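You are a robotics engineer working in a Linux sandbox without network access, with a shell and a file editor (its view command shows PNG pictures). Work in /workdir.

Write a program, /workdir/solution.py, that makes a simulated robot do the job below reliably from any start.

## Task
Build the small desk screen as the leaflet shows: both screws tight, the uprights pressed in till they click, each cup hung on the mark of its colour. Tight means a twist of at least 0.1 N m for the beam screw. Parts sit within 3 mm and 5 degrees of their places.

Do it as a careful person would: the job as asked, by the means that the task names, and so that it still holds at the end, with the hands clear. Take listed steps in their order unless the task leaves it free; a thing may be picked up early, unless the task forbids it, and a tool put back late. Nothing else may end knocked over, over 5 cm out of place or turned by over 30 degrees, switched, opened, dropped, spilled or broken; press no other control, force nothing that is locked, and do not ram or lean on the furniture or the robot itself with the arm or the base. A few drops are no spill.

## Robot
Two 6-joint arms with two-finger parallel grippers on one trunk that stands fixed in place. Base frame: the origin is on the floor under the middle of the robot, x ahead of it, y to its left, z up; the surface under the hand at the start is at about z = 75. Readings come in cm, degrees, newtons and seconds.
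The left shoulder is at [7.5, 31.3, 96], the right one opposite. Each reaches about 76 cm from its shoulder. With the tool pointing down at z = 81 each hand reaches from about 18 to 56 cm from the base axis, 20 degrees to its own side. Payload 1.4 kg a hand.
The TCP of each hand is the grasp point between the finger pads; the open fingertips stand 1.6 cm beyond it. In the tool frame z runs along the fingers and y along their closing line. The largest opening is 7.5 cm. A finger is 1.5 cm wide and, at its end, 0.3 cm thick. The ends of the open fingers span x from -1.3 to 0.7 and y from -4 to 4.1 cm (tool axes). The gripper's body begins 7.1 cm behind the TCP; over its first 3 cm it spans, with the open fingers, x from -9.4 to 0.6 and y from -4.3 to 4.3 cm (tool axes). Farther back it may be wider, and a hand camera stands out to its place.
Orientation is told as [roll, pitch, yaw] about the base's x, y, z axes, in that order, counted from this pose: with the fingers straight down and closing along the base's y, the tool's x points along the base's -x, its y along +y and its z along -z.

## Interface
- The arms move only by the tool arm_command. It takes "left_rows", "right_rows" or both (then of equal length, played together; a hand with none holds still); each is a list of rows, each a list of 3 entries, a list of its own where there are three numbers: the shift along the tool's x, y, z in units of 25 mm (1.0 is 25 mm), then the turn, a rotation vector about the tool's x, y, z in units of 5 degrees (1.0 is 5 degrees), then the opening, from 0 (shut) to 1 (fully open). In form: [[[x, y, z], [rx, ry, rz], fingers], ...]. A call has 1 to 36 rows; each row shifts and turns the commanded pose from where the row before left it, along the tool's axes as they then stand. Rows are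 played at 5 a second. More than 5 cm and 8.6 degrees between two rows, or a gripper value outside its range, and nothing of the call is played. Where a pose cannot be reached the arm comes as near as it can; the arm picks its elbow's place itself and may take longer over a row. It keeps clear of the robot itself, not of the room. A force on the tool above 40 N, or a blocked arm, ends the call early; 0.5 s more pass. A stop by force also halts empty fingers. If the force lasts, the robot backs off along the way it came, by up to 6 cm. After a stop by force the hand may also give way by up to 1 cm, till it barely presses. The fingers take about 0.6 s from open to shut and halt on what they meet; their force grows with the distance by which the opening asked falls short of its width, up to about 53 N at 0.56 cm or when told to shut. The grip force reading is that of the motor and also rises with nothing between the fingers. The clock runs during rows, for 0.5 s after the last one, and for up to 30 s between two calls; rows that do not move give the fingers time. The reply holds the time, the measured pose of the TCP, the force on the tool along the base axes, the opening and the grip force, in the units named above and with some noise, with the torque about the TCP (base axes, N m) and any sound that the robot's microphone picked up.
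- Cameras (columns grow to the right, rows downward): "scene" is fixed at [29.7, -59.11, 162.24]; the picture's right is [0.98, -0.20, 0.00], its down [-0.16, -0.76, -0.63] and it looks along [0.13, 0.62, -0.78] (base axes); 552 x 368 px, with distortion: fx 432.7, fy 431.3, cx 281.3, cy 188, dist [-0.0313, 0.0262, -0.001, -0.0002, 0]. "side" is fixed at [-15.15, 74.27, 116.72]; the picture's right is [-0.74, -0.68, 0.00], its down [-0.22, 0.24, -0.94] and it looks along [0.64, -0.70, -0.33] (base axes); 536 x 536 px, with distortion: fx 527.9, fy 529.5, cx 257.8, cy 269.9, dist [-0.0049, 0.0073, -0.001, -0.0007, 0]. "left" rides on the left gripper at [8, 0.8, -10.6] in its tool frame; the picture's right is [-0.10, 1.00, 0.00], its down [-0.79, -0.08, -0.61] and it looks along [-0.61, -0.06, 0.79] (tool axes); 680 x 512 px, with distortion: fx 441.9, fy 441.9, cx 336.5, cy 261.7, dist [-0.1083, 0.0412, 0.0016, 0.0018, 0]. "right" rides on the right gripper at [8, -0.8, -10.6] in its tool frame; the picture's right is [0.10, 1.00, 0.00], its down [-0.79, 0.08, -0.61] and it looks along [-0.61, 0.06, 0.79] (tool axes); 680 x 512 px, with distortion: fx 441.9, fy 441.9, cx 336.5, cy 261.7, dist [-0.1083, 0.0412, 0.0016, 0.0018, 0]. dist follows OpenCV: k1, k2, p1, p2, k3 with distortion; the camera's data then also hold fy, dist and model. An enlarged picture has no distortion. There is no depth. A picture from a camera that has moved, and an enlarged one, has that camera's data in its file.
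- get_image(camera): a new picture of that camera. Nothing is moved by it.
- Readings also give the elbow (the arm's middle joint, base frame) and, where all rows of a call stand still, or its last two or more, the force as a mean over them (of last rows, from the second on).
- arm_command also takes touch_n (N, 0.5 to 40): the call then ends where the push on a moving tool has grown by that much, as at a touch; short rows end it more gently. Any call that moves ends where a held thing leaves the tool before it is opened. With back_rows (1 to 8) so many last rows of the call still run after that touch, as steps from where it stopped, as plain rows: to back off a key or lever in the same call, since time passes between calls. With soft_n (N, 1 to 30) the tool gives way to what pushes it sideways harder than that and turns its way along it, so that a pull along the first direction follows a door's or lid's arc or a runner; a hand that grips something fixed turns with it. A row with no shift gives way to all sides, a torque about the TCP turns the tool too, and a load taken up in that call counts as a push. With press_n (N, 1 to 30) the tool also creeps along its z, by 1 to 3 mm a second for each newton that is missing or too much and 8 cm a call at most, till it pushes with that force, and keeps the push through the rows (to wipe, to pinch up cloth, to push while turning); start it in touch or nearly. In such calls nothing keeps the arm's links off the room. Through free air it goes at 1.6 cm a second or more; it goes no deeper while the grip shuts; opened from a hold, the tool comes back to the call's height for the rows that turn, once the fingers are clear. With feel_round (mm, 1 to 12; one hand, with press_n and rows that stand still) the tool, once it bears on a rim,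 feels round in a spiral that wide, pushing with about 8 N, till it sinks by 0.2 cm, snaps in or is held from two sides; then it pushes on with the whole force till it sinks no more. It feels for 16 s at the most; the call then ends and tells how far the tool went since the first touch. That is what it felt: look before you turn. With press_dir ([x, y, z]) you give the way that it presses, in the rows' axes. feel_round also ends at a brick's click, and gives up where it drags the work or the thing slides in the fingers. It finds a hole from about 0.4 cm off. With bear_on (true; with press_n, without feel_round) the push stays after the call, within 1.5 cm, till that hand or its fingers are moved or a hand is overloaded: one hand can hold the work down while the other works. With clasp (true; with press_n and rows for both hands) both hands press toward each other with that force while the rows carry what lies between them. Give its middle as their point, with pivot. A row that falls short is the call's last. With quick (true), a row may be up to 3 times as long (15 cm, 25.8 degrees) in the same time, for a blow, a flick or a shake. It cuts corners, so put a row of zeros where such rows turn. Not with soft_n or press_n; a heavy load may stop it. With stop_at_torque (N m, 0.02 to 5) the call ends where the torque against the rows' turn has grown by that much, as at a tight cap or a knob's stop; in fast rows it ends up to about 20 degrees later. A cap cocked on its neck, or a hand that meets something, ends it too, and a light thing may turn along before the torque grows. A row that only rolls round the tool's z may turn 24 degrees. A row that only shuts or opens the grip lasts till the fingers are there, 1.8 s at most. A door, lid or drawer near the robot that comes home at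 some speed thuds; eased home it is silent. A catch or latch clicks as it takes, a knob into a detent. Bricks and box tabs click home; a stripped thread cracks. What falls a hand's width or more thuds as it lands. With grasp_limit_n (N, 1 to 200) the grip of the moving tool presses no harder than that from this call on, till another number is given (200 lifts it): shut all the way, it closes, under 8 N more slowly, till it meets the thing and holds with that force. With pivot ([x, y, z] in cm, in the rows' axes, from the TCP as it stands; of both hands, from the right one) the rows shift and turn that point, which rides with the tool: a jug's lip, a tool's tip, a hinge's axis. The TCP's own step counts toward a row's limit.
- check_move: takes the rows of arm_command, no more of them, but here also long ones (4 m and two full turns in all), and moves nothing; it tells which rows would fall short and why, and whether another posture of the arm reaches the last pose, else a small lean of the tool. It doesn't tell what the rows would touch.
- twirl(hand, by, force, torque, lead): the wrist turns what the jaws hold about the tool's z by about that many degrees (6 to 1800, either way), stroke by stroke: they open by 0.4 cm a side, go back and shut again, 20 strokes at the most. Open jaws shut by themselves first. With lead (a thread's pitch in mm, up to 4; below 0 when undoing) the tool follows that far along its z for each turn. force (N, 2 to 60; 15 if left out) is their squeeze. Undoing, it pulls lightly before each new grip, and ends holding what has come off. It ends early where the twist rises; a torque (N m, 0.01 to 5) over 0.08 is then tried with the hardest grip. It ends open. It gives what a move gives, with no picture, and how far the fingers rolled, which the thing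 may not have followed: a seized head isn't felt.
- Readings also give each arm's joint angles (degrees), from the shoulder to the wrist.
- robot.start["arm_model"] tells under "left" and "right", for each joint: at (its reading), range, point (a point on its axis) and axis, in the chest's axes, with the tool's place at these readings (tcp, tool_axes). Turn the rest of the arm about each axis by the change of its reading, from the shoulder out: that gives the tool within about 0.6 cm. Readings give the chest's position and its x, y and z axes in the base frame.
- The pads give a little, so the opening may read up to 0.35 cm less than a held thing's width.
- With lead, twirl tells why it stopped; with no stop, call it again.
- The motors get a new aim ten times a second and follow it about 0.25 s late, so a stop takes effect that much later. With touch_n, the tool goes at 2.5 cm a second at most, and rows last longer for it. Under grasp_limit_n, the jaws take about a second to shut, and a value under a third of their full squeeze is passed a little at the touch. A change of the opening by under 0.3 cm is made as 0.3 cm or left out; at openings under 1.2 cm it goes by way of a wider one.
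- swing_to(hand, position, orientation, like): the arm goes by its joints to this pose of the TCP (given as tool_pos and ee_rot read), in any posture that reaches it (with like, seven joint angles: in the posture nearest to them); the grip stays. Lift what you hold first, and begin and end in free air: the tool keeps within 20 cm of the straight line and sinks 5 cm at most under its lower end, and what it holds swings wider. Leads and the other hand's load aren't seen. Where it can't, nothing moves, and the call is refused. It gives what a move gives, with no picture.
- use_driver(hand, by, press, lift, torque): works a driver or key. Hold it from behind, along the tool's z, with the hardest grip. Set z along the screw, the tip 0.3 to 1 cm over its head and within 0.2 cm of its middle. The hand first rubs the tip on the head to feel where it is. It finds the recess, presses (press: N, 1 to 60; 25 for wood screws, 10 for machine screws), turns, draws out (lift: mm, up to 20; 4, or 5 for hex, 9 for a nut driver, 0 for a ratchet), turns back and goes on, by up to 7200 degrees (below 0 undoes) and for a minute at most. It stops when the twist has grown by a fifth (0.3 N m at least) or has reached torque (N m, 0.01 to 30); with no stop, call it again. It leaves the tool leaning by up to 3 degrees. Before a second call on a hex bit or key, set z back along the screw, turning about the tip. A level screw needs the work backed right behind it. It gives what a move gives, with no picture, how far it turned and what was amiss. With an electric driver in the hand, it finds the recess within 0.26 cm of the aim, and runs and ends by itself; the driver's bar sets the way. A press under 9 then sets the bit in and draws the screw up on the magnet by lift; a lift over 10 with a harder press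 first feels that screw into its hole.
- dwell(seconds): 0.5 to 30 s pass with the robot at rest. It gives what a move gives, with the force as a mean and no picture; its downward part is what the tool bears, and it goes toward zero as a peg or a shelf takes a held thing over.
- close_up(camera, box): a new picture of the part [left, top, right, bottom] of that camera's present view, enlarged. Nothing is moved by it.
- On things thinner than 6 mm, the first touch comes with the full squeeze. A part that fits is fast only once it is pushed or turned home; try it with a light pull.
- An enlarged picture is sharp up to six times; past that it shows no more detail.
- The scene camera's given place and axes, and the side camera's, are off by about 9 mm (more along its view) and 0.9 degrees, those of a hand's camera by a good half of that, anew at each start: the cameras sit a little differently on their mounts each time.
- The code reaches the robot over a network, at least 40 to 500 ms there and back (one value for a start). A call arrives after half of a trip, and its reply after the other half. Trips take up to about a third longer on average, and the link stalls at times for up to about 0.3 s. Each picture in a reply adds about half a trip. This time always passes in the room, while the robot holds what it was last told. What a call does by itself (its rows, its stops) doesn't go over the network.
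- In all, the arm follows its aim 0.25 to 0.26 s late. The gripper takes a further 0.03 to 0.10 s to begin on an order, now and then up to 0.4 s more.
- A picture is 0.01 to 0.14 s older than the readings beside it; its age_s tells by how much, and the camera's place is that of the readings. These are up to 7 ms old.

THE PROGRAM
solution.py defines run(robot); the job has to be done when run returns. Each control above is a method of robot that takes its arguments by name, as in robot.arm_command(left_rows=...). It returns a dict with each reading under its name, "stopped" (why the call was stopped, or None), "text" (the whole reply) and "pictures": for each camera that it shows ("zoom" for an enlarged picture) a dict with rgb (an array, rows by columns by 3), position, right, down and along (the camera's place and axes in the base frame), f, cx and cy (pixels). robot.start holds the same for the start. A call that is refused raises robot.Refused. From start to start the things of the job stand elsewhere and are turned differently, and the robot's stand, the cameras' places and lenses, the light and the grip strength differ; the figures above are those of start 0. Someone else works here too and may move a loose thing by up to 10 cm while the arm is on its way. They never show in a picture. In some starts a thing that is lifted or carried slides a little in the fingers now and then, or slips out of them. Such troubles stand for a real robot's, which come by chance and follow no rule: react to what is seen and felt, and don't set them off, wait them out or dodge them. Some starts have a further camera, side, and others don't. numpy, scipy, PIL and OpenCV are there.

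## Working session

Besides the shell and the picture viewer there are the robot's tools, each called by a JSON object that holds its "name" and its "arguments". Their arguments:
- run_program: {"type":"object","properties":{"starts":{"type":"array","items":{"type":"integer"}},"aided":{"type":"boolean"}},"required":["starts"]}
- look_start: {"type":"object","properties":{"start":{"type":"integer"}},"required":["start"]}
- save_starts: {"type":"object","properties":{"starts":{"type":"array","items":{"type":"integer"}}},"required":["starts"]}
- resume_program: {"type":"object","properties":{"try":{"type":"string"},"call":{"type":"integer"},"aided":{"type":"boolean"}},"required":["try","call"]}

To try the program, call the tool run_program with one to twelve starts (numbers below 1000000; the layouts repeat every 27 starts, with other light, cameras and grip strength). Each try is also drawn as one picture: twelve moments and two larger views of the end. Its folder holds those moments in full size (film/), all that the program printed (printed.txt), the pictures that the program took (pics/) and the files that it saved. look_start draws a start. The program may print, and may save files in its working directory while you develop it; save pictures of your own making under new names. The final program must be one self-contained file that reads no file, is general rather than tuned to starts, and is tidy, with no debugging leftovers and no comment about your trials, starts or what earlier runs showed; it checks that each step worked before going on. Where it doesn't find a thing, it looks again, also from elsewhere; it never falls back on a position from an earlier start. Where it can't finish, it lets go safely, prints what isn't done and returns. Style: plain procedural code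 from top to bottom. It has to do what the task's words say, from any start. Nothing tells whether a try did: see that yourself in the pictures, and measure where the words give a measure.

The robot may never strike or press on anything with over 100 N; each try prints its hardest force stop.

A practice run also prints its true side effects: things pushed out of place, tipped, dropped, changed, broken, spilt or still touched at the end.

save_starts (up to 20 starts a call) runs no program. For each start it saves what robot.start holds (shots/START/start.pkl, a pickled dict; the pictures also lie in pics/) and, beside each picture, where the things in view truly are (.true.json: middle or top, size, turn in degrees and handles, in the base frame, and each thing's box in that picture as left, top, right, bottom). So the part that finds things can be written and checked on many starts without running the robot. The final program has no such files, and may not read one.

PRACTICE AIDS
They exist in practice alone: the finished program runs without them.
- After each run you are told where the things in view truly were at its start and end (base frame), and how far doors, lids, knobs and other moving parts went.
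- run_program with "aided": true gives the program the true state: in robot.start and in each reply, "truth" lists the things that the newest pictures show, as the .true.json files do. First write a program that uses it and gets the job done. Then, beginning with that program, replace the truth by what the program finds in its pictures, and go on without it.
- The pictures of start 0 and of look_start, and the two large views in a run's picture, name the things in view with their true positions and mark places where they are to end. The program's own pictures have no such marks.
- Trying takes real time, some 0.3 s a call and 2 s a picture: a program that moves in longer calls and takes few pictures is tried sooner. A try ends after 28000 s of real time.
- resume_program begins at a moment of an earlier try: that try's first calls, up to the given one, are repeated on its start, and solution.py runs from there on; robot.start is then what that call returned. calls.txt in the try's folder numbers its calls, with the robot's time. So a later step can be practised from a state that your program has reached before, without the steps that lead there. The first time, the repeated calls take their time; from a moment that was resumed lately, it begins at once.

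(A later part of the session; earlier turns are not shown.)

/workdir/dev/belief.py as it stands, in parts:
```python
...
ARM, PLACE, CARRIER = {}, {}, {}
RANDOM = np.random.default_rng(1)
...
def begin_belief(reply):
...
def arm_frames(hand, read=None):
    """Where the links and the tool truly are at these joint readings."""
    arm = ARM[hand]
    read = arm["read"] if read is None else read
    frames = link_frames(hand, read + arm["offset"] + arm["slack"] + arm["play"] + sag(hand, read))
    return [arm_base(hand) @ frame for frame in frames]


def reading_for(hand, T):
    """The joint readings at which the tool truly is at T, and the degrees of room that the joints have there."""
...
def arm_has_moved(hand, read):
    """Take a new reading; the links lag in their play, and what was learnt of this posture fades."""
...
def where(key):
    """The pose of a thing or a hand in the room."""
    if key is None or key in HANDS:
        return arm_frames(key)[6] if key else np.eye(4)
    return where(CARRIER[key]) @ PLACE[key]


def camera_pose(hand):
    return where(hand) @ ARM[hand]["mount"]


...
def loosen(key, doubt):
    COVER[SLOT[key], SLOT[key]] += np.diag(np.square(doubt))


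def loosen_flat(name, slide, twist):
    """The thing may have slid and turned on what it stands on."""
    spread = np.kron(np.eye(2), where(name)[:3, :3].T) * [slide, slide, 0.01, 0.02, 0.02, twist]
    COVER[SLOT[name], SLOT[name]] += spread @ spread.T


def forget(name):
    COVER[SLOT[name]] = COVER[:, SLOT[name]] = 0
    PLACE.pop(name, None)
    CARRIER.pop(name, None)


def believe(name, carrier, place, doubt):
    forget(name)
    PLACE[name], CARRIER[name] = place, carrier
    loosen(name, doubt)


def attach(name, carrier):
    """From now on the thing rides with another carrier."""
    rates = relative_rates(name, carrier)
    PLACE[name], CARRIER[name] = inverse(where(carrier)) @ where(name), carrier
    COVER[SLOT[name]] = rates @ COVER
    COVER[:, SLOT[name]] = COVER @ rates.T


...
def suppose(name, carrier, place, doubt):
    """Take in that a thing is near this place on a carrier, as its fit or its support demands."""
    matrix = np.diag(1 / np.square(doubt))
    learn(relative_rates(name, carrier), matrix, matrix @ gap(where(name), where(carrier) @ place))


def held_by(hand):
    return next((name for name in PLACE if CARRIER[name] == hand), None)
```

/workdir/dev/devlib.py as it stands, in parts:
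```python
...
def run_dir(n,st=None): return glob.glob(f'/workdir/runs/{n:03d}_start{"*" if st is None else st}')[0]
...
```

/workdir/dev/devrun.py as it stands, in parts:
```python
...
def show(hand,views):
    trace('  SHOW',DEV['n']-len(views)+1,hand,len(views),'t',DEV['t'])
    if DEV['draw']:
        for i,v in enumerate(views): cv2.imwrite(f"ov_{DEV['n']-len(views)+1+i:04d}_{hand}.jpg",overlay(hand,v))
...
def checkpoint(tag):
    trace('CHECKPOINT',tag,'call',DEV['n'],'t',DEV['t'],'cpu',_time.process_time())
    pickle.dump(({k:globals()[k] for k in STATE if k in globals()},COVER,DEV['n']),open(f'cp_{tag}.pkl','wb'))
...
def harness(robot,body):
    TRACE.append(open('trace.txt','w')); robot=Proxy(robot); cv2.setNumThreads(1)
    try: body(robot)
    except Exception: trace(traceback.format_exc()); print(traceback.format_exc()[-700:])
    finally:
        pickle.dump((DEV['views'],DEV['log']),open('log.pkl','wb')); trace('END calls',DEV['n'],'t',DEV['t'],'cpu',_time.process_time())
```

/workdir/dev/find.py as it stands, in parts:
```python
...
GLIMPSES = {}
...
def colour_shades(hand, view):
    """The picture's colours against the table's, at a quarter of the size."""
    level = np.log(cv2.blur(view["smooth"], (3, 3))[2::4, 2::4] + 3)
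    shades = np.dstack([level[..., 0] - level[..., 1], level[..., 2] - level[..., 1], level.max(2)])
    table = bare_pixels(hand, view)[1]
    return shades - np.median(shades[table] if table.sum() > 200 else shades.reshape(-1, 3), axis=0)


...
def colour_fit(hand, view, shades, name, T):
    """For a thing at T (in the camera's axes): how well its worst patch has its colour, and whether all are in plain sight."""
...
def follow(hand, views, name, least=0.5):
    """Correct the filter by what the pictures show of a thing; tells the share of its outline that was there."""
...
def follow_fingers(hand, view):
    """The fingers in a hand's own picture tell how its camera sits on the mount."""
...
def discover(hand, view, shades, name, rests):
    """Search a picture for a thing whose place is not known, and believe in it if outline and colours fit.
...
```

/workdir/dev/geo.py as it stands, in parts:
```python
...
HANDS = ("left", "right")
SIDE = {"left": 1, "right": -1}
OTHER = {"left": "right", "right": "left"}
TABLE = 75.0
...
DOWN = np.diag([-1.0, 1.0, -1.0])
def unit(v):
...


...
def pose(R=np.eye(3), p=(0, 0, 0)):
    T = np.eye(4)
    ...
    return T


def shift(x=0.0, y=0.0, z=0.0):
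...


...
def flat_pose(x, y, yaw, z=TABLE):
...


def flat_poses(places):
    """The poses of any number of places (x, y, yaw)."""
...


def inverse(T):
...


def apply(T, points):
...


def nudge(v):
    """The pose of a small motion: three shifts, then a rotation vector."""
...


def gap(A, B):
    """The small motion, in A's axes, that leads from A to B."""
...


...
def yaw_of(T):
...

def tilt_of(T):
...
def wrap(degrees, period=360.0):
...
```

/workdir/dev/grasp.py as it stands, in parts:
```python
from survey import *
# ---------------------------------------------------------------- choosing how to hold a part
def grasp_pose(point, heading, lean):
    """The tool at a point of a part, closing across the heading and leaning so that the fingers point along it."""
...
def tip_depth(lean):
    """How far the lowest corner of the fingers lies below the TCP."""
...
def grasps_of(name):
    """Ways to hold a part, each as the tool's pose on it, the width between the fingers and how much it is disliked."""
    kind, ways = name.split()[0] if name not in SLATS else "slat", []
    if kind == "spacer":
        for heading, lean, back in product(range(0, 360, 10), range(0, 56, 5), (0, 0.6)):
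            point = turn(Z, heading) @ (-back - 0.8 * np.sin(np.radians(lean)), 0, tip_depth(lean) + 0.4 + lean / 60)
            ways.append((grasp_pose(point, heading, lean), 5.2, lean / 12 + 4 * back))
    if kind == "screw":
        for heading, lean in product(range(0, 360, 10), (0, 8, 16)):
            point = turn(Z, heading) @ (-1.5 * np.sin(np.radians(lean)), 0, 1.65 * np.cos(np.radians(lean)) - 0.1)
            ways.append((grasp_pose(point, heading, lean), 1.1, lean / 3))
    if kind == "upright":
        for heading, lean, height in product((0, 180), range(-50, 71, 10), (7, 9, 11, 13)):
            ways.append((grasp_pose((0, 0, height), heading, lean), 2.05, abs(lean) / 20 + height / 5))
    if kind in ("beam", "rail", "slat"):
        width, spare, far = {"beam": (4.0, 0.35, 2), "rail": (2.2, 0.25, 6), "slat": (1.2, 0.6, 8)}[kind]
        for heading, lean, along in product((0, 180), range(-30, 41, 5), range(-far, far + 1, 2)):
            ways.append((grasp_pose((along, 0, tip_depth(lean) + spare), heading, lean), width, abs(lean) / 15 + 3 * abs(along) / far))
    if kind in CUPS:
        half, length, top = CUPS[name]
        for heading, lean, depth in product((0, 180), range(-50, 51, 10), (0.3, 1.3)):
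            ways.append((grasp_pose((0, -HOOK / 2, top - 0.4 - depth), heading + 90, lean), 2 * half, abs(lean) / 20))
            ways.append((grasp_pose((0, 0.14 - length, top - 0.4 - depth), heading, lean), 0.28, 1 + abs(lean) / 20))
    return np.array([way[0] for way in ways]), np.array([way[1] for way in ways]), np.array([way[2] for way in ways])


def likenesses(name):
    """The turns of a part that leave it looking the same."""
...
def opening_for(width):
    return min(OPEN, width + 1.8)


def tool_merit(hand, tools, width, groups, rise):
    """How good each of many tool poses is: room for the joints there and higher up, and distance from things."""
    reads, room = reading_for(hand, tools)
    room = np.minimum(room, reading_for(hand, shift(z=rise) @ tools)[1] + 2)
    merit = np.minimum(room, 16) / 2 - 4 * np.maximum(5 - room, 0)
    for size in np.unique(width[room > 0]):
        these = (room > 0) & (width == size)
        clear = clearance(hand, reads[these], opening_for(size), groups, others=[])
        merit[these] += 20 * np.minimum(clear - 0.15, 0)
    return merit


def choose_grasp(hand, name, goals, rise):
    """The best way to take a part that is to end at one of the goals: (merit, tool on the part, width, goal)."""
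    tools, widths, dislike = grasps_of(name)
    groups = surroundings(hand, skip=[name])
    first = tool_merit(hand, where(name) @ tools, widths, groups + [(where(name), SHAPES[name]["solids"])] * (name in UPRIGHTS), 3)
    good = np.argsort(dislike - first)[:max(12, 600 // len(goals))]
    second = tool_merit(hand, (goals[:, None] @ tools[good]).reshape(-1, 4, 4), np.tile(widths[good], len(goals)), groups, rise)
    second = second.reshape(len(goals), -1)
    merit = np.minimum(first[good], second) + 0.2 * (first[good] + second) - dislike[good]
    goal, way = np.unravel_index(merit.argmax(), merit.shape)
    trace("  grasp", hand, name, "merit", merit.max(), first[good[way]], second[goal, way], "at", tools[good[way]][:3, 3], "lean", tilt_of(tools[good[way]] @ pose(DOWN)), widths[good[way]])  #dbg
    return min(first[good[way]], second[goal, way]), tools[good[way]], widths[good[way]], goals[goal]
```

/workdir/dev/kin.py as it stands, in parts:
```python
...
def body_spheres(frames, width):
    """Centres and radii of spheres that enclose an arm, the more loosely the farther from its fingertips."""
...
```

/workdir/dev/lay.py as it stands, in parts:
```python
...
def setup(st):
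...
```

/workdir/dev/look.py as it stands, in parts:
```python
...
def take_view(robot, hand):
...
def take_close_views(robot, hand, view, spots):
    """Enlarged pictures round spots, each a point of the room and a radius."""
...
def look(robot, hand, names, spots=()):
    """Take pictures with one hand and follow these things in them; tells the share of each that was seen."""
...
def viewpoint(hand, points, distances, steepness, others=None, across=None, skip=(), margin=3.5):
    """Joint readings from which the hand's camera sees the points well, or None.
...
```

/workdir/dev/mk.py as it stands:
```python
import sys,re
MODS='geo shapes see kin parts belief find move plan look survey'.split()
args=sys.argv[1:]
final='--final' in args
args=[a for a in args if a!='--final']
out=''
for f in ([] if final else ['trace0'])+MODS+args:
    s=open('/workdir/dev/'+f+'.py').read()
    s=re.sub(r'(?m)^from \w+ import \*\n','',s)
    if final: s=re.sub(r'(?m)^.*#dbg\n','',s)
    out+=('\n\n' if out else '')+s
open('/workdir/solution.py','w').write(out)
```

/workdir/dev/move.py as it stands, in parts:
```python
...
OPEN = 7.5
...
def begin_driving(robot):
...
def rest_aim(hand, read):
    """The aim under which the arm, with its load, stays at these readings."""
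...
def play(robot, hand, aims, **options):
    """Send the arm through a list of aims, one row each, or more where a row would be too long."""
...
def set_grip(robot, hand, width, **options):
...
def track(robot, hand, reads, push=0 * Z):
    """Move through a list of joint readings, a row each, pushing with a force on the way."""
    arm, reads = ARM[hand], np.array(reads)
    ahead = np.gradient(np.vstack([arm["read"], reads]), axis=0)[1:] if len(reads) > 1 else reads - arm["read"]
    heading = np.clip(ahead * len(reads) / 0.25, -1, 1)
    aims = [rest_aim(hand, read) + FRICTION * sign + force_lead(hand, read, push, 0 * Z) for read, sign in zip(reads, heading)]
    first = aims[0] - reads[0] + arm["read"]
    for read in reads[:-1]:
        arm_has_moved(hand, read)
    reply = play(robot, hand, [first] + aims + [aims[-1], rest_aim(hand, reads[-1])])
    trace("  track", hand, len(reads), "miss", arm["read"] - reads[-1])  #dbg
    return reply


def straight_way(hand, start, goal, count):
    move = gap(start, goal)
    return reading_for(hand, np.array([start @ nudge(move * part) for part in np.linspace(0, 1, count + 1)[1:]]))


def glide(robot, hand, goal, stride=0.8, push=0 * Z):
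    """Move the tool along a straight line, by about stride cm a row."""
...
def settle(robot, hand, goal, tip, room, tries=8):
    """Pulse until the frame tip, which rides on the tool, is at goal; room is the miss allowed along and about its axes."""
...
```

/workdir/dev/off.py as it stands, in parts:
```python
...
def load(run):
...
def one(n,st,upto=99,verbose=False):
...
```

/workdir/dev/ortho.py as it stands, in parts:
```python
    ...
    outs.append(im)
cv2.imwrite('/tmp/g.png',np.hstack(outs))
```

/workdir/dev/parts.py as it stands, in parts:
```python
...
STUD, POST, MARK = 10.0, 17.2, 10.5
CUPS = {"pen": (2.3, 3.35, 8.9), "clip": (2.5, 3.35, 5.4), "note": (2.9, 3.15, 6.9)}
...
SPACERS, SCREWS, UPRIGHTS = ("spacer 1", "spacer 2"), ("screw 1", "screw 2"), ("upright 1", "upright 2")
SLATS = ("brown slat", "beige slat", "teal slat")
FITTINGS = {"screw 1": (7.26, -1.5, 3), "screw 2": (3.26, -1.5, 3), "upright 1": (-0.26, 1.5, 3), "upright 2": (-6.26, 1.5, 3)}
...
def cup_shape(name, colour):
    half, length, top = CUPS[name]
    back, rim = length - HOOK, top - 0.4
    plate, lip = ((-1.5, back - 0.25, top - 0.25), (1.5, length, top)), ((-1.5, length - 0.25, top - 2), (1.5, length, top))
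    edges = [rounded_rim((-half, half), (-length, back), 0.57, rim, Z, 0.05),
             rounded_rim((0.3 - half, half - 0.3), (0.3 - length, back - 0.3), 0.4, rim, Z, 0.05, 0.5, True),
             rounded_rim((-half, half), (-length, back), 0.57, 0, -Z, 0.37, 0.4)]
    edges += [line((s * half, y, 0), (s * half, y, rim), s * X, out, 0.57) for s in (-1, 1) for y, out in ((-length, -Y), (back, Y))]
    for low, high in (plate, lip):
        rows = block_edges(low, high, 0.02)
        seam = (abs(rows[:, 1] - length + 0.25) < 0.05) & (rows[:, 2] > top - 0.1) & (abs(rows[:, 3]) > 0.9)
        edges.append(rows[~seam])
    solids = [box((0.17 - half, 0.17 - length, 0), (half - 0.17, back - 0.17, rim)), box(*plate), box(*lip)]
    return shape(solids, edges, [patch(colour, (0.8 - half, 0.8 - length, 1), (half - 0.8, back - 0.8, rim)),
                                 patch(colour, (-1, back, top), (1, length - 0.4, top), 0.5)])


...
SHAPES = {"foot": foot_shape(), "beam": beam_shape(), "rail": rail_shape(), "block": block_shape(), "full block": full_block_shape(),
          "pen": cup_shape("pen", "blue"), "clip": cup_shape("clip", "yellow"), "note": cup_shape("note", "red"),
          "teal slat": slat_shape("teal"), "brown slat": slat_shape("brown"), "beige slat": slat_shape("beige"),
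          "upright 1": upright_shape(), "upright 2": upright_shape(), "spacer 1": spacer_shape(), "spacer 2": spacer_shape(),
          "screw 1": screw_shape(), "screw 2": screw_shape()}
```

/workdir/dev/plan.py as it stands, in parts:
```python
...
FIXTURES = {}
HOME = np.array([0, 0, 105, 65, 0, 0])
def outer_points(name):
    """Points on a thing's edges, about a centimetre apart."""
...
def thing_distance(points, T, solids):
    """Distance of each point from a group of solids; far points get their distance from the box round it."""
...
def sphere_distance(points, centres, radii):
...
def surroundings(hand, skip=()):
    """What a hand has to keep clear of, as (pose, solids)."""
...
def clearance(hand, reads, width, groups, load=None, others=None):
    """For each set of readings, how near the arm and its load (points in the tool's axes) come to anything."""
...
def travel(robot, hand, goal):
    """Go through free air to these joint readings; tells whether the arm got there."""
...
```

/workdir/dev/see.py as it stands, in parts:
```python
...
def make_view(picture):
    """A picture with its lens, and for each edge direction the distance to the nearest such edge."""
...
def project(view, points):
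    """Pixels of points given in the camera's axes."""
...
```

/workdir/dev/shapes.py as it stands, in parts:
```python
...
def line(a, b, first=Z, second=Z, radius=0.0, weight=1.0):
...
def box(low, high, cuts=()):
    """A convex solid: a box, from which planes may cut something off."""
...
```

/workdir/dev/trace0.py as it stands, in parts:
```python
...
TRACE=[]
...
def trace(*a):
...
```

```bash
cd /workdir/dev
cat >> parts.py <<'EOF'

# Where each part belongs, in the foot's axes.
SEATS = {"spacer 1": shift(-STUD, 0, 0.8), "spacer 2": shift(STUD, 0, 0.8), "beam": shift(z=3.8),
         "screw 1": shift(-STUD, 0, 6.2), "screw 2": shift(STUD, 0, 6.2), "upright 1": shift(-POST, 0, 6.2), "upright 2": shift(POST, 0, 6.2),
         "brown slat": shift(z=7), "beige slat": shift(z=11.4), "teal slat": shift(z=15.8), "rail": shift(z=20.2)}
SEATS.update({name: shift(x, 1.46 - CUPS[name][1], 21.85 - CUPS[name][2]) for name, x in (("pen", -MARK), ("clip", 0), ("note", MARK))})
EOF
cat > map.py <<'EOF'
from lay import *
def evalfoot(x,y,yaw):
    setup(13); F=flat_pose(x,y,yaw); believe('foot',None,F,np.zeros(6)); out=[]
    believe('beam',None,flat_pose(42,-34,-88),np.zeros(6)); believe('rail',None,flat_pose(31,-34,-90),np.zeros(6)); believe('pen',None,flat_pose(53,-44,-90),np.zeros(6))
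    for n,S in SEATS.items():
        hand='right' if n in('beam','rail') or n in CUPS else 'left'
        rise=3
        if n in SLATS: S=shift(z=15); rise=6.5
        if n in SPACERS: rise=5.5
        if n in CUPS:
            tools,w,dis=grasps_of(n); s=''
            for h in HANDS:
                m=tool_merit(h,F@S@tools,w,surroundings(h,[n]),3); s+=f' {h[0]}:'+'/'.join(f'{m[(w>1)==k].max():.0f}' for k in(1,0))
            out.append(n+s)
        else:
            m,G,w,goal=choose_grasp(hand,n,F@S@likenesses(n),rise); out.append(f'{n[:2]}{m:.0f}({tilt_of(G@pose(DOWN)):.0f})')
        believe(n,'foot',SEATS[n],np.zeros(6))
    print(x,y,yaw,*out)
for yaw in(-165,-150,-135,-120):
    for x,y in((36,0),(39,3),(39,-3),(42,0),(42,5),(45,2)):
        evalfoot(x,y,yaw)
EOF
python3 map.py
```

```text
36 0 -165 sp8(30) sp8(50) be8(5) sc3(0) sc3(0) up8(30) up8(30) br-9(25) be-9(25) te-10(10) ra7(20) pen l:8/8 r:5/8 clip l:8/8 r:8/8 note l:8/8 r:8/8
39 3 -165 sp8(30) sp7(50) be8(15) sc3(0) sc3(0) up8(30) up7(10) br-9(25) be-9(25) te-10(30) ra8(25) pen l:8/8 r:-13/8 clip l:8/8 r:8/8 note l:8/8 r:8/8
39 -3 -165 sp8(30) sp8(50) be8(5) sc-1(0) sc3(0) up8(40) up6(10) br-9(30) be-9(30) te-10(10) ra7(20) pen l:8/8 r:-10/8 clip l:8/8 r:8/8 note l:8/8 r:8/8
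42 0 -165 sp8(30) sp8(50) be8(15) sc-9(0) sc3(0) up8(50) up6(10) br-9(30) be-9(30) te-10(20) ra8(25) pen l:8/8 r:-112/8 clip l:8/8 r:8/8 note l:8/8 r:8/8
42 5 -165 sp8(30) sp8(50) be8(15) sc2(0) sc3(0) up8(40) up7(10) br-9(25) be-9(25) te-12(15) ra6(30) pen l:8/8 r:-202/6 clip l:8/8 r:8/8 note l:8/8 r:8/3
45 2 -165 sp8(30) sp8(50) be8(15) sc-52(0) sc3(0) up8(50) up5(10) br-9(30) be-9(30) te-12(30) ra6(30) pen l:8/8 r:-332/8 clip l:8/8 r:8/8 note l:8/8 r:8/8
36 0 -150 sp8(30) sp8(50) be8(5) sc3(0) sc3(0) up8(30) up8(20) br-9(30) be-9(30) te-10(10) ra7(20) pen l:8/8 r:-75/8 clip l:8/8 r:8/8 note l:8/5 r:8/8
39 3 -150 sp8(30) sp8(50) be8(15) sc3(0) sc3(0) up8(30) up8(20) br-9(30) be-9(30) te-10(20) ra7(20) pen l:8/8 r:-324/8 clip l:8/8 r:5/8 note l:8/6 r:8/8
39 -3 -150 sp8(30) sp8(50) be8(5) sc3(0) sc3(0) up8(40) up8(30) br-9(40) be-10(30) te-10(30) ra7(20) pen l:8/8 r:-204/8 clip l:8/8 r:4/8 note l:8/2 r:8/8
42 0 -150 sp8(30) sp8(50) be8(15) sc2(0) sc3(0) up8(40) up6(20) br-9(40) be-9(40) te-10(25) ra7(20) pen l:8/8 r:-446/8 clip l:8/8 r:-14/8 note l:8/4 r:8/8
42 5 -150 sp8(30) sp8(50) be8(15) sc3(0) sc3(0) up8(30) up8(30) br-9(30) be-9(30) te-10(20) ra5(25) pen l:8/8 r:-554/8 clip l:8/8 r:-13/8 note l:8/8 r:8/8
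45 2 -150 sp8(30) sp8(50) be8(15) sc-2(0) sc3(0) up8(50) up6(20) br-9(40) be-9(40) te-10(30) ra5(25) pen l:8/8 r:-673/8 clip l:8/8 r:-58/8 note l:8/6 r:7/8
36 0 -135 sp8(30) sp8(50) be8(5) sc3(0) sc3(0) up8(20) up8(20) br-10(25) be-10(30) te-10(30) ra7(15) pen l:8/8 r:-356/8 clip l:8/5 r:-13/8 note l:8/7 r:7/8
39 3 -135 sp8(30) sp8(50) be8(15) sc3(0) sc3(0) up8(30) up8(20) br-10(25) be-10(25) te-10(25) ra7(20) pen l:8/8 r:-615/8 clip l:8/6 r:-67/8 note l:8/5 r:5/8
39 -3 -135 sp8(30) sp8(50) be8(5) sc3(0) sc3(0) up8(30) up8(30) br-36(30) be-36(30) te-36(30) ra7(20) pen l:8/6 r:-392/8 clip l:8/-5 r:-11/8 note l:8/4 r:7/8
42 0 -135 sp8(30) sp8(50) be8(15) sc3(0) sc3(0) up8(40) up8(30) br-20(30) be-13(30) te-13(30) ra7(20) pen l:8/8 r:-649/8 clip l:8/3 r:-95/8 note l:8/3 r:5/8
42 5 -135 sp8(30) sp8(50) be8(15) sc3(0) sc3(0) up8(30) up8(20) br-10(25) be-10(25) te-10(25) ra5(25) pen l:8/8 r:-846/8 clip l:8/7 r:-205/8 note l:8/4 r:3/8
45 2 -135 sp8(30) sp8(50) be8(15) sc2(0) sc3(0) up8(40) up8(30) br-20(30) be-11(30) te-11(30) ra5(25) pen l:8/8 r:-855/8 clip l:8/4 r:-216/8 note l:8/-9 r:4/8
36 0 -120 sp8(30) sp8(50) be8(5) sc3(0) sc3(0) up8(10) up8(30) br-9(30) be-9(30) te-10(15) ra7(20) pen l:8/5 r:-174/8 clip l:8/8 r:4/8 note l:1/8 r:8/8
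39 3 -120 sp8(30) sp8(50) be8(15) sc3(0) sc3(0) up8(10) up8(30) br-10(20) be-10(20) te-10(20) ra7(20) pen l:8/6 r:-411/8 clip l:8/6 r:-7/8 note l:8/8 r:8/8
39 -3 -120 sp8(30) sp8(50) be8(5) sc3(0) sc3(0) up8(30) up8(40) br-9(40) be-10(30) te-10(30) ra7(20) pen l:8/3 r:-65/8 clip l:8/6 r:8/8 note l:6/8 r:8/8
42 0 -120 sp8(30) sp8(50) be8(15) sc3(0) sc3(0) up8(30) up8(40) br-10(25) be-10(30) te-10(30) ra8(25) pen l:8/3 r:-279/8 clip l:8/4 r:7/8 note l:8/8 r:8/8
42 5 -120 sp8(30) sp8(50) be8(15) sc3(0) sc3(0) up8(10) up8(30) br-10(25) be-10(25) te-10(25) ra5(25) pen l:8/6 r:-590/8 clip l:8/5 r:-20/8 note l:8/8 r:8/8
45 2 -120 sp8(30) sp8(50) be8(15) sc3(0) sc3(0) up8(30) up8(40) br-35(30) be-35(30) te-35(30) ra6(30) pen l:8/3 r:-468/8 clip l:8/-3 r:6/8 note l:8/5 r:8/8
```

```bash
cd /workdir/dev
cat > t3.py <<'EOF'
from off import *
outs=[]
for st,i in((14,11),(9,6),(5,6),(11,8)):
    V=load(devlib.run_dir(14,st)); one(14,st,upto=max(i+1,7))
    hand,reads,(k,pic)=V[i]
    for h in HANDS: arm_has_moved(h,reads[h][0]); ARM[h]['width']=reads[h][1]
    v=make_view(pic)
    for n in PLACE: follow(hand,[v],n)
    xs,ys=np.mgrid[-13:13:0.05,-8:8:0.05]; P=apply(where('brown slat'),np.stack([xs,ys,1.4+0*xs],-1))
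    at=project(v,apply(inverse(camera_pose(hand)),P)); im=cv2.remap(v['smooth'],at.astype(np.float32),None,cv2.INTER_CUBIC)
    im=(255*np.clip(im/np.percentile(im,99),0,1)**0.55).astype(np.uint8)[...,::-1].copy()
    for x in range(-12,13,2): cv2.line(im,(0,(x+13)*20),(15,(x+13)*20),(255,0,0),1); cv2.putText(im,str(x),(16,(x+13)*20+4),0,0.4,(0,0,255))
    outs.append(im); print(apply(inverse(where('brown slat')),camera_pose(hand)[:3,3]))
cv2.imwrite('/tmp/g.png',np.hstack(outs))
EOF
python3 t3.py 2>&1 | grep -v cpu
```

```text
[-21.88   0.93  42.63]
[-14.95 -18.83  39.6 ]
[-18.77 -18.26  36.31]
[64.39 -3.66 37.2 ]
```

View /tmp/g.png

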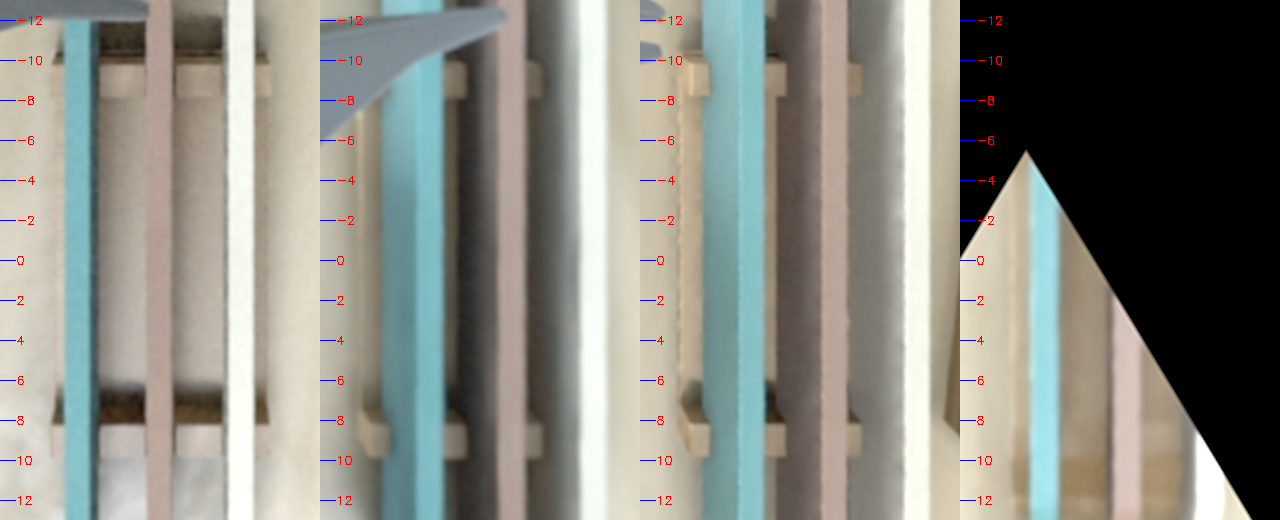

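```bash
cd /workdir/dev
python3 - <<'EOF'
s=open('parts.py').read()
s=s.replace('''    solids = [box((0.17 - half, 0.17 - length, 0), (half - 0.17, back - 0.17, rim)), box(*plate), box(*lip)]
''','''    solids = [box(*plate), box(*lip), box((0.3 - half, 0.3 - length, 0), (half - 0.3, back - 0.3, 0.4))]
    solids += [box((0.4 - half, y, 0), (half - 0.4, y + 0.28, rim)) for y in (-length, back - 0.28)]
    solids += [box((x, 0.4 - length, 0), (x + 0.28, back - 0.4, rim)) for x in (-half, half - 0.28)]
''')
s=s.replace('''
# Where each part belongs''','''REST = [box((-10, -5.5, -0.6), (10, 5.5, 0))] + [box((x - 0.9, -5.5, 0), (x + 0.9, 5.5, 1.4)) for x in (-9, 9)]

# Where each part belongs''')
open('parts.py','w').write(s)
s=open('grasp.py').read()
s=s.replace('''    if kind == "spacer":''','''    if kind == "foot":
        for heading, lean in product(range(0, 360, 10), range(20, 51, 5)):
            ways.append((grasp_pose((STUD, 0, tip_depth(lean) + 1.3), heading, lean), 1.2, lean / 30))
    if kind == "spacer":''')
s=s.replace('"slat": (1.2, 0.6, 8)','"slat": (1.2, 0.8, 6)')
s=s.replace('''    return min(OPEN, width + 1.8)''','''    return min(OPEN, width + 1.4 + width / 12)''')
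s=s.replace('''groups + [(where(name), SHAPES[name]["solids"])] * (name in UPRIGHTS), 3)''','''surroundings(hand), 4)''')
s=s.replace("clear - 0.15, 0","clear - 0.05, 0")
s+='''

def way_out(hand, tool, width, groups):
    """A pose some way up and back from this one that is clear of things, with a clear line between the two."""
    ends = [shift(z=up) @ tool @ shift(z=-back) for up, back in product((0, 2, 4, 6, 8), (0, 2, 4, 6, 8)) if up + back > 3]
    ways = [straight_way(hand, tool, end, 8) for end in ends]
    clear = clearance(hand, np.vstack([reads for reads, _ in ways]), width, groups, others=[]).reshape(len(ends), 8)
    room = np.array([room.min() for _, room in ways])
    length = np.array([np.linalg.norm(gap(tool, end)[:3]) for end in ends])
    return ends[np.argmax(8 * np.minimum(clear.min(1), 0.3) + np.minimum(clear[:, -1], 2) + np.minimum(room, 6) / 2 - length / 8)]
'''
open('grasp.py','w').write(s)
s=open('move.py').read()
s=s.replace('''    reply = play(robot, hand, [first] + aims + [aims[-1], rest_aim(hand, reads[-1])])''','''    reply = play(robot, hand, [first] + aims + [aims[-1], aims[-1] if push.any() else rest_aim(hand, reads[-1])])''')
s=s.replace('''def straight_way(''','''def relax(robot, hand):
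    return play(robot, hand, np.linspace(ARM[hand]["aim"], rest_aim(hand, ARM[hand]["read"]), 4)[1:])


def straight_way(''')
open('move.py','w').write(s)
EOF
cat > survey.py <<'EOF'
from look import *
# ---------------------------------------------------------------- looking for things

REST_HEIGHT = {"foot": 0, "beam": 0, "rail": 0, "pen": 0, "note": 0, "clip": 0, "teal slat": 0.6, "beige slat": 0.6, "brown slat": 0.6,
               "spacer 1": 0, "spacer 2": 0, "full block": 0}
ZONES = [("left", 58, 5), ("right", 38, -14), ("left", 60, 33), ("right", 52, -20), ("left", 35, 30)]


def resting_ways(name):
    return [shift(z=TABLE + REST_HEIGHT[name])]


def search_from(robot, hand, points, distances, steepness, wanted):
    """Look at these points of the table, follow the known things there and search for the wanted ones."""
    goal = viewpoint(hand, points, distances, steepness, margin=2.2)
    if goal is None or not travel(robot, hand, goal):
        return
    view = take_view(robot, hand)
    for name in list(PLACE):
        follow(hand, [view], name, 0.65)
    shades = colour_shades(hand, view)
    for name in wanted:
        if name not in PLACE:
            discover(hand, view, shades, name, resting_ways(name))
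    show(hand, [view])  #dbg


def zone_points(x, y, depth=9, width=21):
    return [(x + a * depth, y + b * width, TABLE + 2) for a, b in product((-1, 0, 1), repeat=2)]


def nearer_hand(point):
    hand = "left" if point[1] > 0 else "right"
    return OTHER[hand] if held_by(hand) else hand


def seek(robot, wanted, zones):
    """Search the zones of the table for things, with a closer look at whatever was only glimpsed."""
    for number, (hand, x, y) in enumerate(3 * zones):
        if all(name in PLACE for name in wanted):
            break
        search_from(robot, hand, zone_points(x, y), (32, 60), 55, wanted)
        for name in wanted * ((number + 1) % len(zones) == 0):
            for _, place in sorted(GLIMPSES.pop(name, []), key=lambda glimpse: -glimpse[0])[:2]:
                if name not in PLACE:
                    points = apply(place, 1.15 * outer_points(name))
                    search_from(robot, nearer_hand(place[:3, 3]), points[RANDOM.integers(len(points), size=24)], (25, 55), 55, wanted)
    return all(name in PLACE for name in wanted)


def unpack_block():
    """Tell the block and the fittings in it apart."""
    believe("block", "full block", np.eye(4), np.zeros(6))
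    attach("block", None)
    forget("full block")
    for name, offset in FITTINGS.items():
        believe(name, "block", shift(*offset), [0.05, 0.05, 0.03, 1, 1, 2 * (name in UPRIGHTS)])


def survey(robot):
    """Find all the parts, keeping above whatever may stand on the table."""
    FIXTURES["unseen"] = (np.eye(4), [box((24, -55, TABLE), (80, 60, 93))])
    for hand in HANDS:
        set_grip(robot, hand, 5)
        follow_fingers(hand, take_view(robot, hand))
        set_grip(robot, hand, 0.5)
    found = seek(robot, list(REST_HEIGHT), ZONES)
    if found:
        unpack_block()
        FIXTURES["rest"] = (where("brown slat"), REST)
        del FIXTURES["unseen"]
    return found
EOF
cat > handle.py <<'EOF'
from grasp import *
# ---------------------------------------------------------------- taking and setting down

PINCH_ROOM = np.array([0.2, 0.12, 0.12, 2, 2, 2])


def neighbours(name, count=3):
    """The things nearest to this one, which steady the camera's pose in a picture of it."""
    others = sorted((other for other in PLACE if other != name), key=lambda other: np.linalg.norm(gap(where(name), where(other))[:3]))
    return others[:count]


def go_home(robot, hand):
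    return travel(robot, hand, HOME + [35 * SIDE[hand], 0, 0, 0, 0, 0])


def tool_for(name, place):
    """The pose of the tool at which the part that it holds is at this place in the room."""
    return place @ inverse(PLACE[name])


def small_spot(name):
    return [(where(name)[:3, 3], 2.5)] if name in SCREWS else []


def is_there(robot, hand, name):
    """Look whether a part is still where it was, and learn its place more exactly."""
    view = take_view(robot, hand)
    views = [view] + take_close_views(robot, hand, view, small_spot(name))
    for other in neighbours(name):
        follow(hand, views, other, 0.65)
    share = follow(hand, views, name, 0.55)
    colour = colour_fit(hand, view, colour_shades(hand, view), name, inverse(camera_pose(hand)) @ where(name))[0]
    show(hand, views)  #dbg
    trace("  is there", name, share, colour)  #dbg
    return share > 0


def reach_for(robot, hand, name, tool, width):
    """Bring the open fingers round a part; tells whether it was there to be taken."""
    opening = opening_for(width)
    above = way_out(hand, where(name) @ tool, opening, surroundings(hand))
    ARM[hand]["grip"] = opening
    if not travel(robot, hand, reading_for(hand, above)[0]) or not is_there(robot, hand, name):
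        return False
    glide(robot, hand, where(name) @ tool @ nudge(gap(where(name) @ tool, above) * 0.3))
    if not is_there(robot, hand, name):
        return False
    glide(robot, hand, shift(z=0.15) @ where(name) @ tool, 0.5)
    settle(robot, hand, where(name) @ tool, np.eye(4), PINCH_ROOM * (0.4 if name in SCREWS else 1))
    return True


def let_go(robot, hand, name, carrier):
    """Open the fingers and draw the hand away."""
    relax(robot, hand)
    if CARRIER[name] == hand:
        attach(name, carrier)
    set_grip(robot, hand, opening_for(ARM[hand]["width"]))
    glide(robot, hand, way_out(hand, where(hand), ARM[hand]["width"], surroundings(hand)), 0.6)


def take(robot, hand, name, goals, rise):
    """Pick a part up in a way that suits one of the goals; gives that goal, or None."""
    merit, tool, width, goal = choose_grasp(hand, name, goals, rise)
    if not reach_for(robot, hand, name, tool, width):
        return None
    set_grip(robot, hand, 0)
    trace("  gripped", name, ARM[hand]["width"], width, gap(where(name) @ tool, where(hand)))  #dbg
    attach(name, hand)
    loosen(name, [0.12, 0.12, 0.08, 1.5, 1.5, 1.5])
    glide(robot, hand, shift(z=1.5) @ where(hand), 0.4)
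    glide(robot, hand, shift(z=2.5) @ where(hand), 0.6)
    look(robot, hand, [name], small_spot(name))
    trace("  in hand", name, gap(inverse(tool), PLACE[name]), ARM[hand]["width"])  #dbg
    return goal


def set_down(robot, hand, name, place):
    """Carry a part to a place on the table and leave it there."""
    if not travel(robot, hand, reading_for(hand, tool_for(name, shift(z=3) @ place))[0]):
        return False
    look(robot, hand, [name])
    glide(robot, hand, tool_for(name, shift(z=-0.3) @ place), 0.4)
    let_go(robot, hand, name, None)
    loosen(name, [0.3, 0.3, 0.3, 2, 2, 2])
    suppose(name, None, place, [9, 9, 0.01, 0.02, 0.02, 90])
    return is_there(robot, hand, name)
EOF
cat > haul.py <<'EOF'
from handle import *
# ---------------------------------------------------------------- bringing the foot within reach
# Pulled by one stud, the foot trails like a cart whose axle lies TRAIL behind that stud.

TRAIL = 18.0
SITE, SITE_ROOM = np.array([39.5, 1.0, -145.0]), np.array([2.5, 3.0, 14.0])
IN_THE_WAY = ["beam", "rail"] + list(CUPS)


def trailing_places(foot, tracks):
    """The foot's places (x, y, yaw) as its stud follows each of the tracks."""
    axle, places = apply(foot, (STUD - TRAIL, 0, 0))[:2], []
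    for stud in np.moveaxis(tracks, -2, 0):
        along = unit(stud - axle)
        axle = stud - TRAIL * along
        places.append(np.concatenate([stud - STUD * along, np.degrees(np.arctan2(along[..., 1:], along[..., :1]))], -1))
    return np.stack(places, -2)


def plan_haul(skip):
    """Places through which the foot can be pulled to the building site, clear of the things that stay."""
    foot = where("foot")
    start, part = apply(foot, (STUD, 0, 0))[:2], np.linspace(0, 1, 25)[1:, None]
    ends = apply(flat_poses(SITE), (STUD, 0, 0))[:2] + RANDOM.normal(size=(1500, 1, 2)) * 3.5
    bends = RANDOM.normal(size=(1500, 1, 2)) * np.linalg.norm(ends - start, axis=-1, keepdims=True) / 6
    places = trailing_places(foot, start + (ends - start) * part + 4 * part * (1 - part) * bends)
    cost = (((places[:, -1] - SITE) / SITE_ROOM) ** 2).sum(1) + (bends[:, 0] ** 2).sum(1) / 20
    places, cost = places[np.argsort(cost)[:200]], np.sort(cost)[:200]
    rim = [(x, y, 0.5) for x in np.linspace(-17, 17, 12) for y in (-5, 5)] + [(x, y, 0.5) for x in (-19, 19) for y in (-2, 2)]
    poses = shift(z=TABLE) @ flat_poses(places[:, 1::2])
    points = np.array(rim) @ poses[..., :3, :3].swapaxes(-1, -2) + poses[..., None, :3, 3]
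    nearest = np.min([thing_distance(points, *group).min(-1) for group in surroundings("right", skip + ["foot", "table", "leaflet"])], 0)
    cost += 3 * np.maximum(2.5 - nearest.min(1), 0) ** 2 + np.maximum(4 - nearest[:, -1], 0) ** 2
    cost += np.maximum(21 - points[:, -1, :24, 0].min(1), 0) ** 2
    trace("  haul plan", places[cost.argmin(), -1], cost.min(), nearest[cost.argmin()].min())  #dbg
    return shift(z=TABLE) @ flat_poses(places[cost.argmin()])


def swept_space(poses, tool):
    """Spheres that the foot and the hand on its stud pass through."""
    centres, radii = body_spheres(arm_frames("right", reading_for("right", poses @ tool)[0]), 2)
    plate = np.vstack([apply(T, [(x, y, 1) for x in range(-18, 19, 3) for y in (-3, 3)]) for T in poses])
    low = centres[..., 2] - radii < TABLE + 12
    return np.vstack([plate, centres[low]]), np.r_[np.full(len(plate), 2.5), (radii + 0 * low)[low]]


def parking_places(name, swept):
    """Free places on the table for a part, nearest first."""
    here, points = where(name), outer_points(name)
    places = np.c_[RANDOM.uniform((23, -48), (56, -10), (2500, 2)), yaw_of(here) + RANDOM.normal(size=2500) * 10]
    poses = shift(z=TABLE) @ flat_poses(places)
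    points = points[RANDOM.permutation(len(points))[:60]] @ poses[:, :3, :3].swapaxes(1, 2) + poses[:, None, :3, 3]
    nearest = np.min([thing_distance(points, *group).min(-1) for group in surroundings("right", [name, "table"])], 0)
    cost = np.hypot(*(places[:, :2] - here[:2, 3]).T * [[2], [1]]) / 10 + abs(wrap(places[:, 2] + 90, 180)) / 10
    cost += np.maximum(5 - nearest, 0) + 20 * np.maximum(2 - nearest, 0) + 5 * np.maximum(22 - points[..., 0].min(1), 0)
    cost += np.maximum(-52 - points[..., 1].min(1), 0) * (0.2 if name in ("beam", "rail") else 5)
    cost += 5 * np.maximum(3 - sphere_distance(points[:, ::2], swept[0][::5], swept[1][::5]).min(1), 0)
    trace("  parking", name, places[cost.argmin()], cost.min())  #dbg
    return poses[np.argsort(cost)[:8]]


def clear_the_way(robot):
    """Set aside the parts that lie where the foot has to pass."""
    poses = np.vstack([where("foot")[None], plan_haul(IN_THE_WAY)])
    swept = swept_space(poses, choose_grasp("right", "foot", poses[-1:], 0, IN_THE_WAY)[1])
    for name in IN_THE_WAY:
        if sphere_distance(apply(where(name), outer_points(name)), *swept).min() < 1.2:
            goal = take(robot, "right", name, parking_places(name, swept), 3)
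            if goal is None or not set_down(robot, "right", name, goal):
                return False
            checkpoint("parked_" + name)  #dbg
    return True


def haul_foot(robot):
    """Pull the foot by its right stud to where both hands can work on it."""
    poses = plan_haul([])
    _, tool, width, _ = choose_grasp("right", "foot", poses[-1:], 0)
    if not reach_for(robot, "right", "foot", tool, width):
        return False
    set_grip(robot, "right", 0)
    tool, force = inverse(where("foot")) @ where("right"), None
    for _ in range(25):
        stud = apply(where("foot"), (STUD, 0, 0))
        ahead = np.linalg.norm(poses[:, :3, 3] + STUD * poses[:, :3, 0] - stud, axis=1)
        if ahead[-1] < 1.2:
            break
        goal = poses[min(np.flatnonzero(ahead < 3.5).max(initial=0), len(poses) - 1)]
        goal = shift(z=TABLE) @ flat_poses(trailing_places(where("foot"), np.linspace(stud, apply(goal, (STUD, 0, 0)), 4)[1:, :2])[-1])
        force = 7 * unit(apply(goal, (STUD, 0, 0)) - stud) if force is None else force
        glide(robot, "right", goal @ tool, 0.7, force)
        reached = apply(where("right") @ inverse(tool), (STUD, 0, 0))
        force = force + 1.5 * (apply(goal, (STUD, 0, 0)) - reached) * [1, 1, 0]
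        force = force * min(1, 22 / np.linalg.norm(force))
        PLACE["foot"] = shift(z=TABLE) @ flat_poses(trailing_places(where("foot"), np.linspace(stud, reached, 4)[1:, :2])[-1])
        loosen_flat("foot", 0.8, 3)
        loosen(("right", "slack"), [0.2, 0.2, 0.2, 0.6, 0.6, 0.3])
        share = look(robot, "right", ["foot"])["foot"]
        trace("  haul", where("foot")[:2, 3], yaw_of(where("foot")), "force", force, "slip", gap(where("foot") @ tool, where("right")), share, ARM["right"]["width"])  #dbg
        if ahead[-1] > 8:
            poses = plan_haul([])
    let_go(robot, "right", "foot", None)
    loosen_flat("foot", 0.5, 2)
    return is_there(robot, "right", "foot")
EOF
python3 - <<'EOF'
s=open('grasp.py').read()
s=s.replace("def choose_grasp(hand, name, goals, rise):","def choose_grasp(hand, name, goals, rise, skip=()):").replace("groups = surroundings(hand, skip=[name])","groups = surroundings(hand, [name, *skip])").replace("widths, surroundings(hand), 4)","widths, surroundings(hand, skip), 4)")
open('grasp.py','w').write(s)
s=open('devrun.py').read()
s=s.replace('from survey import *','from haul import *')
open('devrun.py','w').write(s)
EOF
sed -i "s/^MODS=.*/MODS='geo shapes see kin parts belief find move plan look survey grasp handle haul'.split()/" mk.py
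echo "def checkpoint(*a): pass" >> trace0.py
cat > t4.py <<'EOF'
from lay import *
from haul import *
import time
TRACE.append(sys.stdout)
for st in map(int,sys.argv[1].split(',')):
    setup(st); FIXTURES['rest']=(where('brown slat'),REST); t=time.time(); print('---',st)
    poses = np.vstack([where("foot")[None], plan_haul(IN_THE_WAY)])
    swept = swept_space(poses, choose_grasp("right", "foot", poses[-1:], 0, IN_THE_WAY)[1])
    for name in IN_THE_WAY:
        if sphere_distance(apply(where(name), outer_points(name)), *swept).min() < 1.2:
            m,tool,w,goal=choose_grasp('right',name,parking_places(name,swept),3); PLACE[name]=goal
    poses=plan_haul([]); choose_grasp("right", "foot", poses[-1:], 0); print(time.time()-t)
EOF
python3 t4.py 0,5,6,9 | cut -c1-130
```

```text
--- 0
  haul plan [40.31 -0.74 -154.24] 0.91 3.87
  grasp right foot merit 9.91 7.90 8.00 at [10.00 0.00 3.06] lean 35.00 1.20
  parking beam [42.60 -34.66 -90.83] 3.08
  grasp right beam merit 11.20 8.00 8.00 at [0.00 0.00 2.00] lean 0.00 4.00
  parking rail [23.73 -29.06 -90.12] 2.56
  grasp right rail merit 11.20 8.00 8.00 at [0.00 0.00 1.90] lean 0.00 2.20
  parking pen [55.25 -44.14 -91.10] 3.07
  grasp right pen merit 10.70 8.00 8.00 at [0.00 -1.33 8.20] lean 10.00 4.60
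  haul plan [40.01 0.57 -153.78] 0.67 3.73
  grasp right foot merit 9.91 7.90 8.00 at [10.00 0.00 3.06] lean 35.00 1.20
2.089872360229492
--- 5
  haul plan [39.48 -1.49 -161.89] 3.94 1.79
  grasp right foot merit 8.86 7.02 8.00 at [10.00 0.00 3.06] lean 35.00 1.20
  parking beam [25.77 -35.76 -87.42] 5.04
  grasp right beam merit 10.87 8.00 8.00 at [0.00 0.00 2.06] lean 5.00 4.00
  parking rail [29.28 -36.45 -87.89] 3.44
  grasp right rail merit 11.20 8.00 8.00 at [0.00 0.00 1.90] lean 0.00 2.20
  parking pen [53.68 -46.35 -104.88] 6.16
  grasp right pen merit 9.70 8.00 8.00 at [0.00 -1.33 7.20] lean 30.00 4.60
  haul plan [40.28 -1.36 -161.16] 4.00 1.78
  grasp right foot merit 9.87 8.00 8.00 at [10.00 0.00 3.03] lean 40.00 1.20
1.877673625946045
--- 6
  haul plan [39.82 0.68 -151.40] 0.78 3.21
  grasp right foot merit 9.91 7.90 8.00 at [10.00 0.00 3.06] lean 35.00 1.20
  parking beam [41.94 -32.59 -87.48] 2.62
  grasp right beam merit 10.53 8.00 8.00 at [0.00 0.00 2.10] lean 10.00 4.00
  parking rail [28.63 -32.67 -87.56] 2.46
  grasp right rail merit 11.20 8.00 8.00 at [0.00 0.00 1.90] lean 0.00 2.20
  parking pen [53.18 -17.47 -89.69] 0.74
  grasp right pen merit 10.70 8.00 8.00 at [0.00 -1.33 8.20] lean 10.00 4.60
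  haul plan [39.60 0.68 -155.01] 0.72 3.69
  grasp right foot merit 8.95 7.90 7.11 at [10.00 0.00 3.06] lean 35.00 1.20
2.015169382095337
--- 9
  haul plan [40.97 -1.14 -158.21] 2.95 2.00
  grasp right foot merit 9.87 8.00 8.00 at [10.00 0.00 3.03] lean 40.00 1.20
  parking beam [25.62 -32.49 -86.32] 3.78
  grasp right beam merit 11.20 8.00 8.00 at [0.00 0.00 2.00] lean 0.00 4.00
  parking rail [27.15 -32.90 -89.58] 1.79
  grasp right rail merit 11.20 8.00 8.00 at [0.00 0.00 1.90] lean 0.00 2.20
  parking pen [52.88 -26.19 -91.16] 2.90
  grasp right pen merit 10.70 8.00 8.00 at [0.00 -1.33 8.20] lean 10.00 4.60
  parking clip [53.00 -46.04 -90.45] 2.87
  grasp right clip merit 11.20 8.00 8.00 at [0.00 -1.33 3.70] lean 0.00 5.00
  haul plan [40.06 -0.05 -162.37] 3.08 2.03
  grasp right foot merit 8.29 8.00 6.69 at [10.00 0.00 3.03] lean 40.00 1.20
2.436129093170166
```

```bash
cd /workdir/dev
sed -i 's/return poses\[np.argsort(cost)\[:8\]\]/return poses[np.argsort(cost)[:3]]/' haul.py
cat > x1.py <<'EOF'
def body(robot):
    begin_belief(robot.start); begin_driving(robot)
    print('survey',survey(robot)); checkpoint('survey')
    go_home(robot,'left')
    print('clear',clear_the_way(robot)); checkpoint('clear')
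    print('haul',haul_foot(robot)); checkpoint('haul')
def run(robot): harness(robot,body)
EOF
python3 mk.py devrun x1
```

```text
(no output)
```

{"name": "run_program", "arguments": {"starts": [0], "aided": true}}

```text
start 0: the program ran to its end; ended at 130 s after 57 calls; force stops 0; side effects: none; picture: runs/015_start0/film.png
truly, at the start (base frame, cm): screen foot middle [61.5, 7.0, 77.4], turned -90.0 degrees; round spacer middle [72.6, 31.4, 76.5], turned -164.0 degrees; round spacer middle [63.0, 36.4, 76.5], turned -167.0 degrees; short beam middle [42.4, -13.1, 76.2], turned -84.0 degrees; felt slat middle [34.7, 29.9, 77.8], turned -92.0 degrees; felt slat middle [38.5, 29.8, 77.8], turned -92.0 degrees; felt slat middle [30.9, 30.0, 77.8], turned -92.0 degrees; top rail middle [33.5, -12.7, 75.7], turned -92.0 degrees; pen cup middle [53.1, -14.9, 79.4], turned -84.0 degrees; clip cup middle [52.9, -22.1, 77.7], turned -92.0 degrees; note cup middle [52.6, -33.1, 78.4], turned -83.0 degrees; beam screw middle [49.5, 32.5, 77.2], turned 172.0 degrees; grooved upright middle [53.8, 41.5, 84.5], turned -98.0 degrees; beam screw middle [49.0, 28.5, 77.2], turned 172.0 degrees; grooved upright middle [53.0, 35.5, 84.5], turned -98.0 degrees; slat rest middle [34.7, 29.9, 76.0], turned -92.0 degrees
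truly, at the end (base frame, cm): screen foot middle [61.5, 7.0, 77.4], turned -90.0 degrees; round spacer middle [72.6, 31.4, 76.5], turned -164.0 degrees; round spacer middle [63.0, 36.4, 76.5], turned -167.0 degrees; short beam middle [42.4, -13.1, 76.2], turned -84.0 degrees; felt slat middle [34.7, 29.9, 77.8], turned -92.0 degrees; felt slat middle [38.5, 29.8, 77.8], turned -92.0 degrees; felt slat middle [30.9, 30.0, 77.8], turned -92.0 degrees; top rail middle [33.5, -12.7, 75.7], turned -92.0 degrees; pen cup middle [53.1, -14.9, 79.4], turned -84.0 degrees; clip cup middle [52.9, -22.1, 77.7], turned -92.0 degrees; note cup middle [52.6, -33.1, 78.4], turned -83.0 degrees; beam screw middle [49.5, 32.5, 77.2], turned 172.0 degrees; grooved upright middle [53.8, 41.5, 84.5], turned -98.0 degrees; beam screw middle [49.0, 28.5, 77.2], turned 172.0 degrees; grooved upright middle [53.0, 35.5, 84.5], turned -98.0 degrees; slat rest middle [34.7, 29.9, 76.0], turned -92.0 degrees
survey False
clear False
haul False
```

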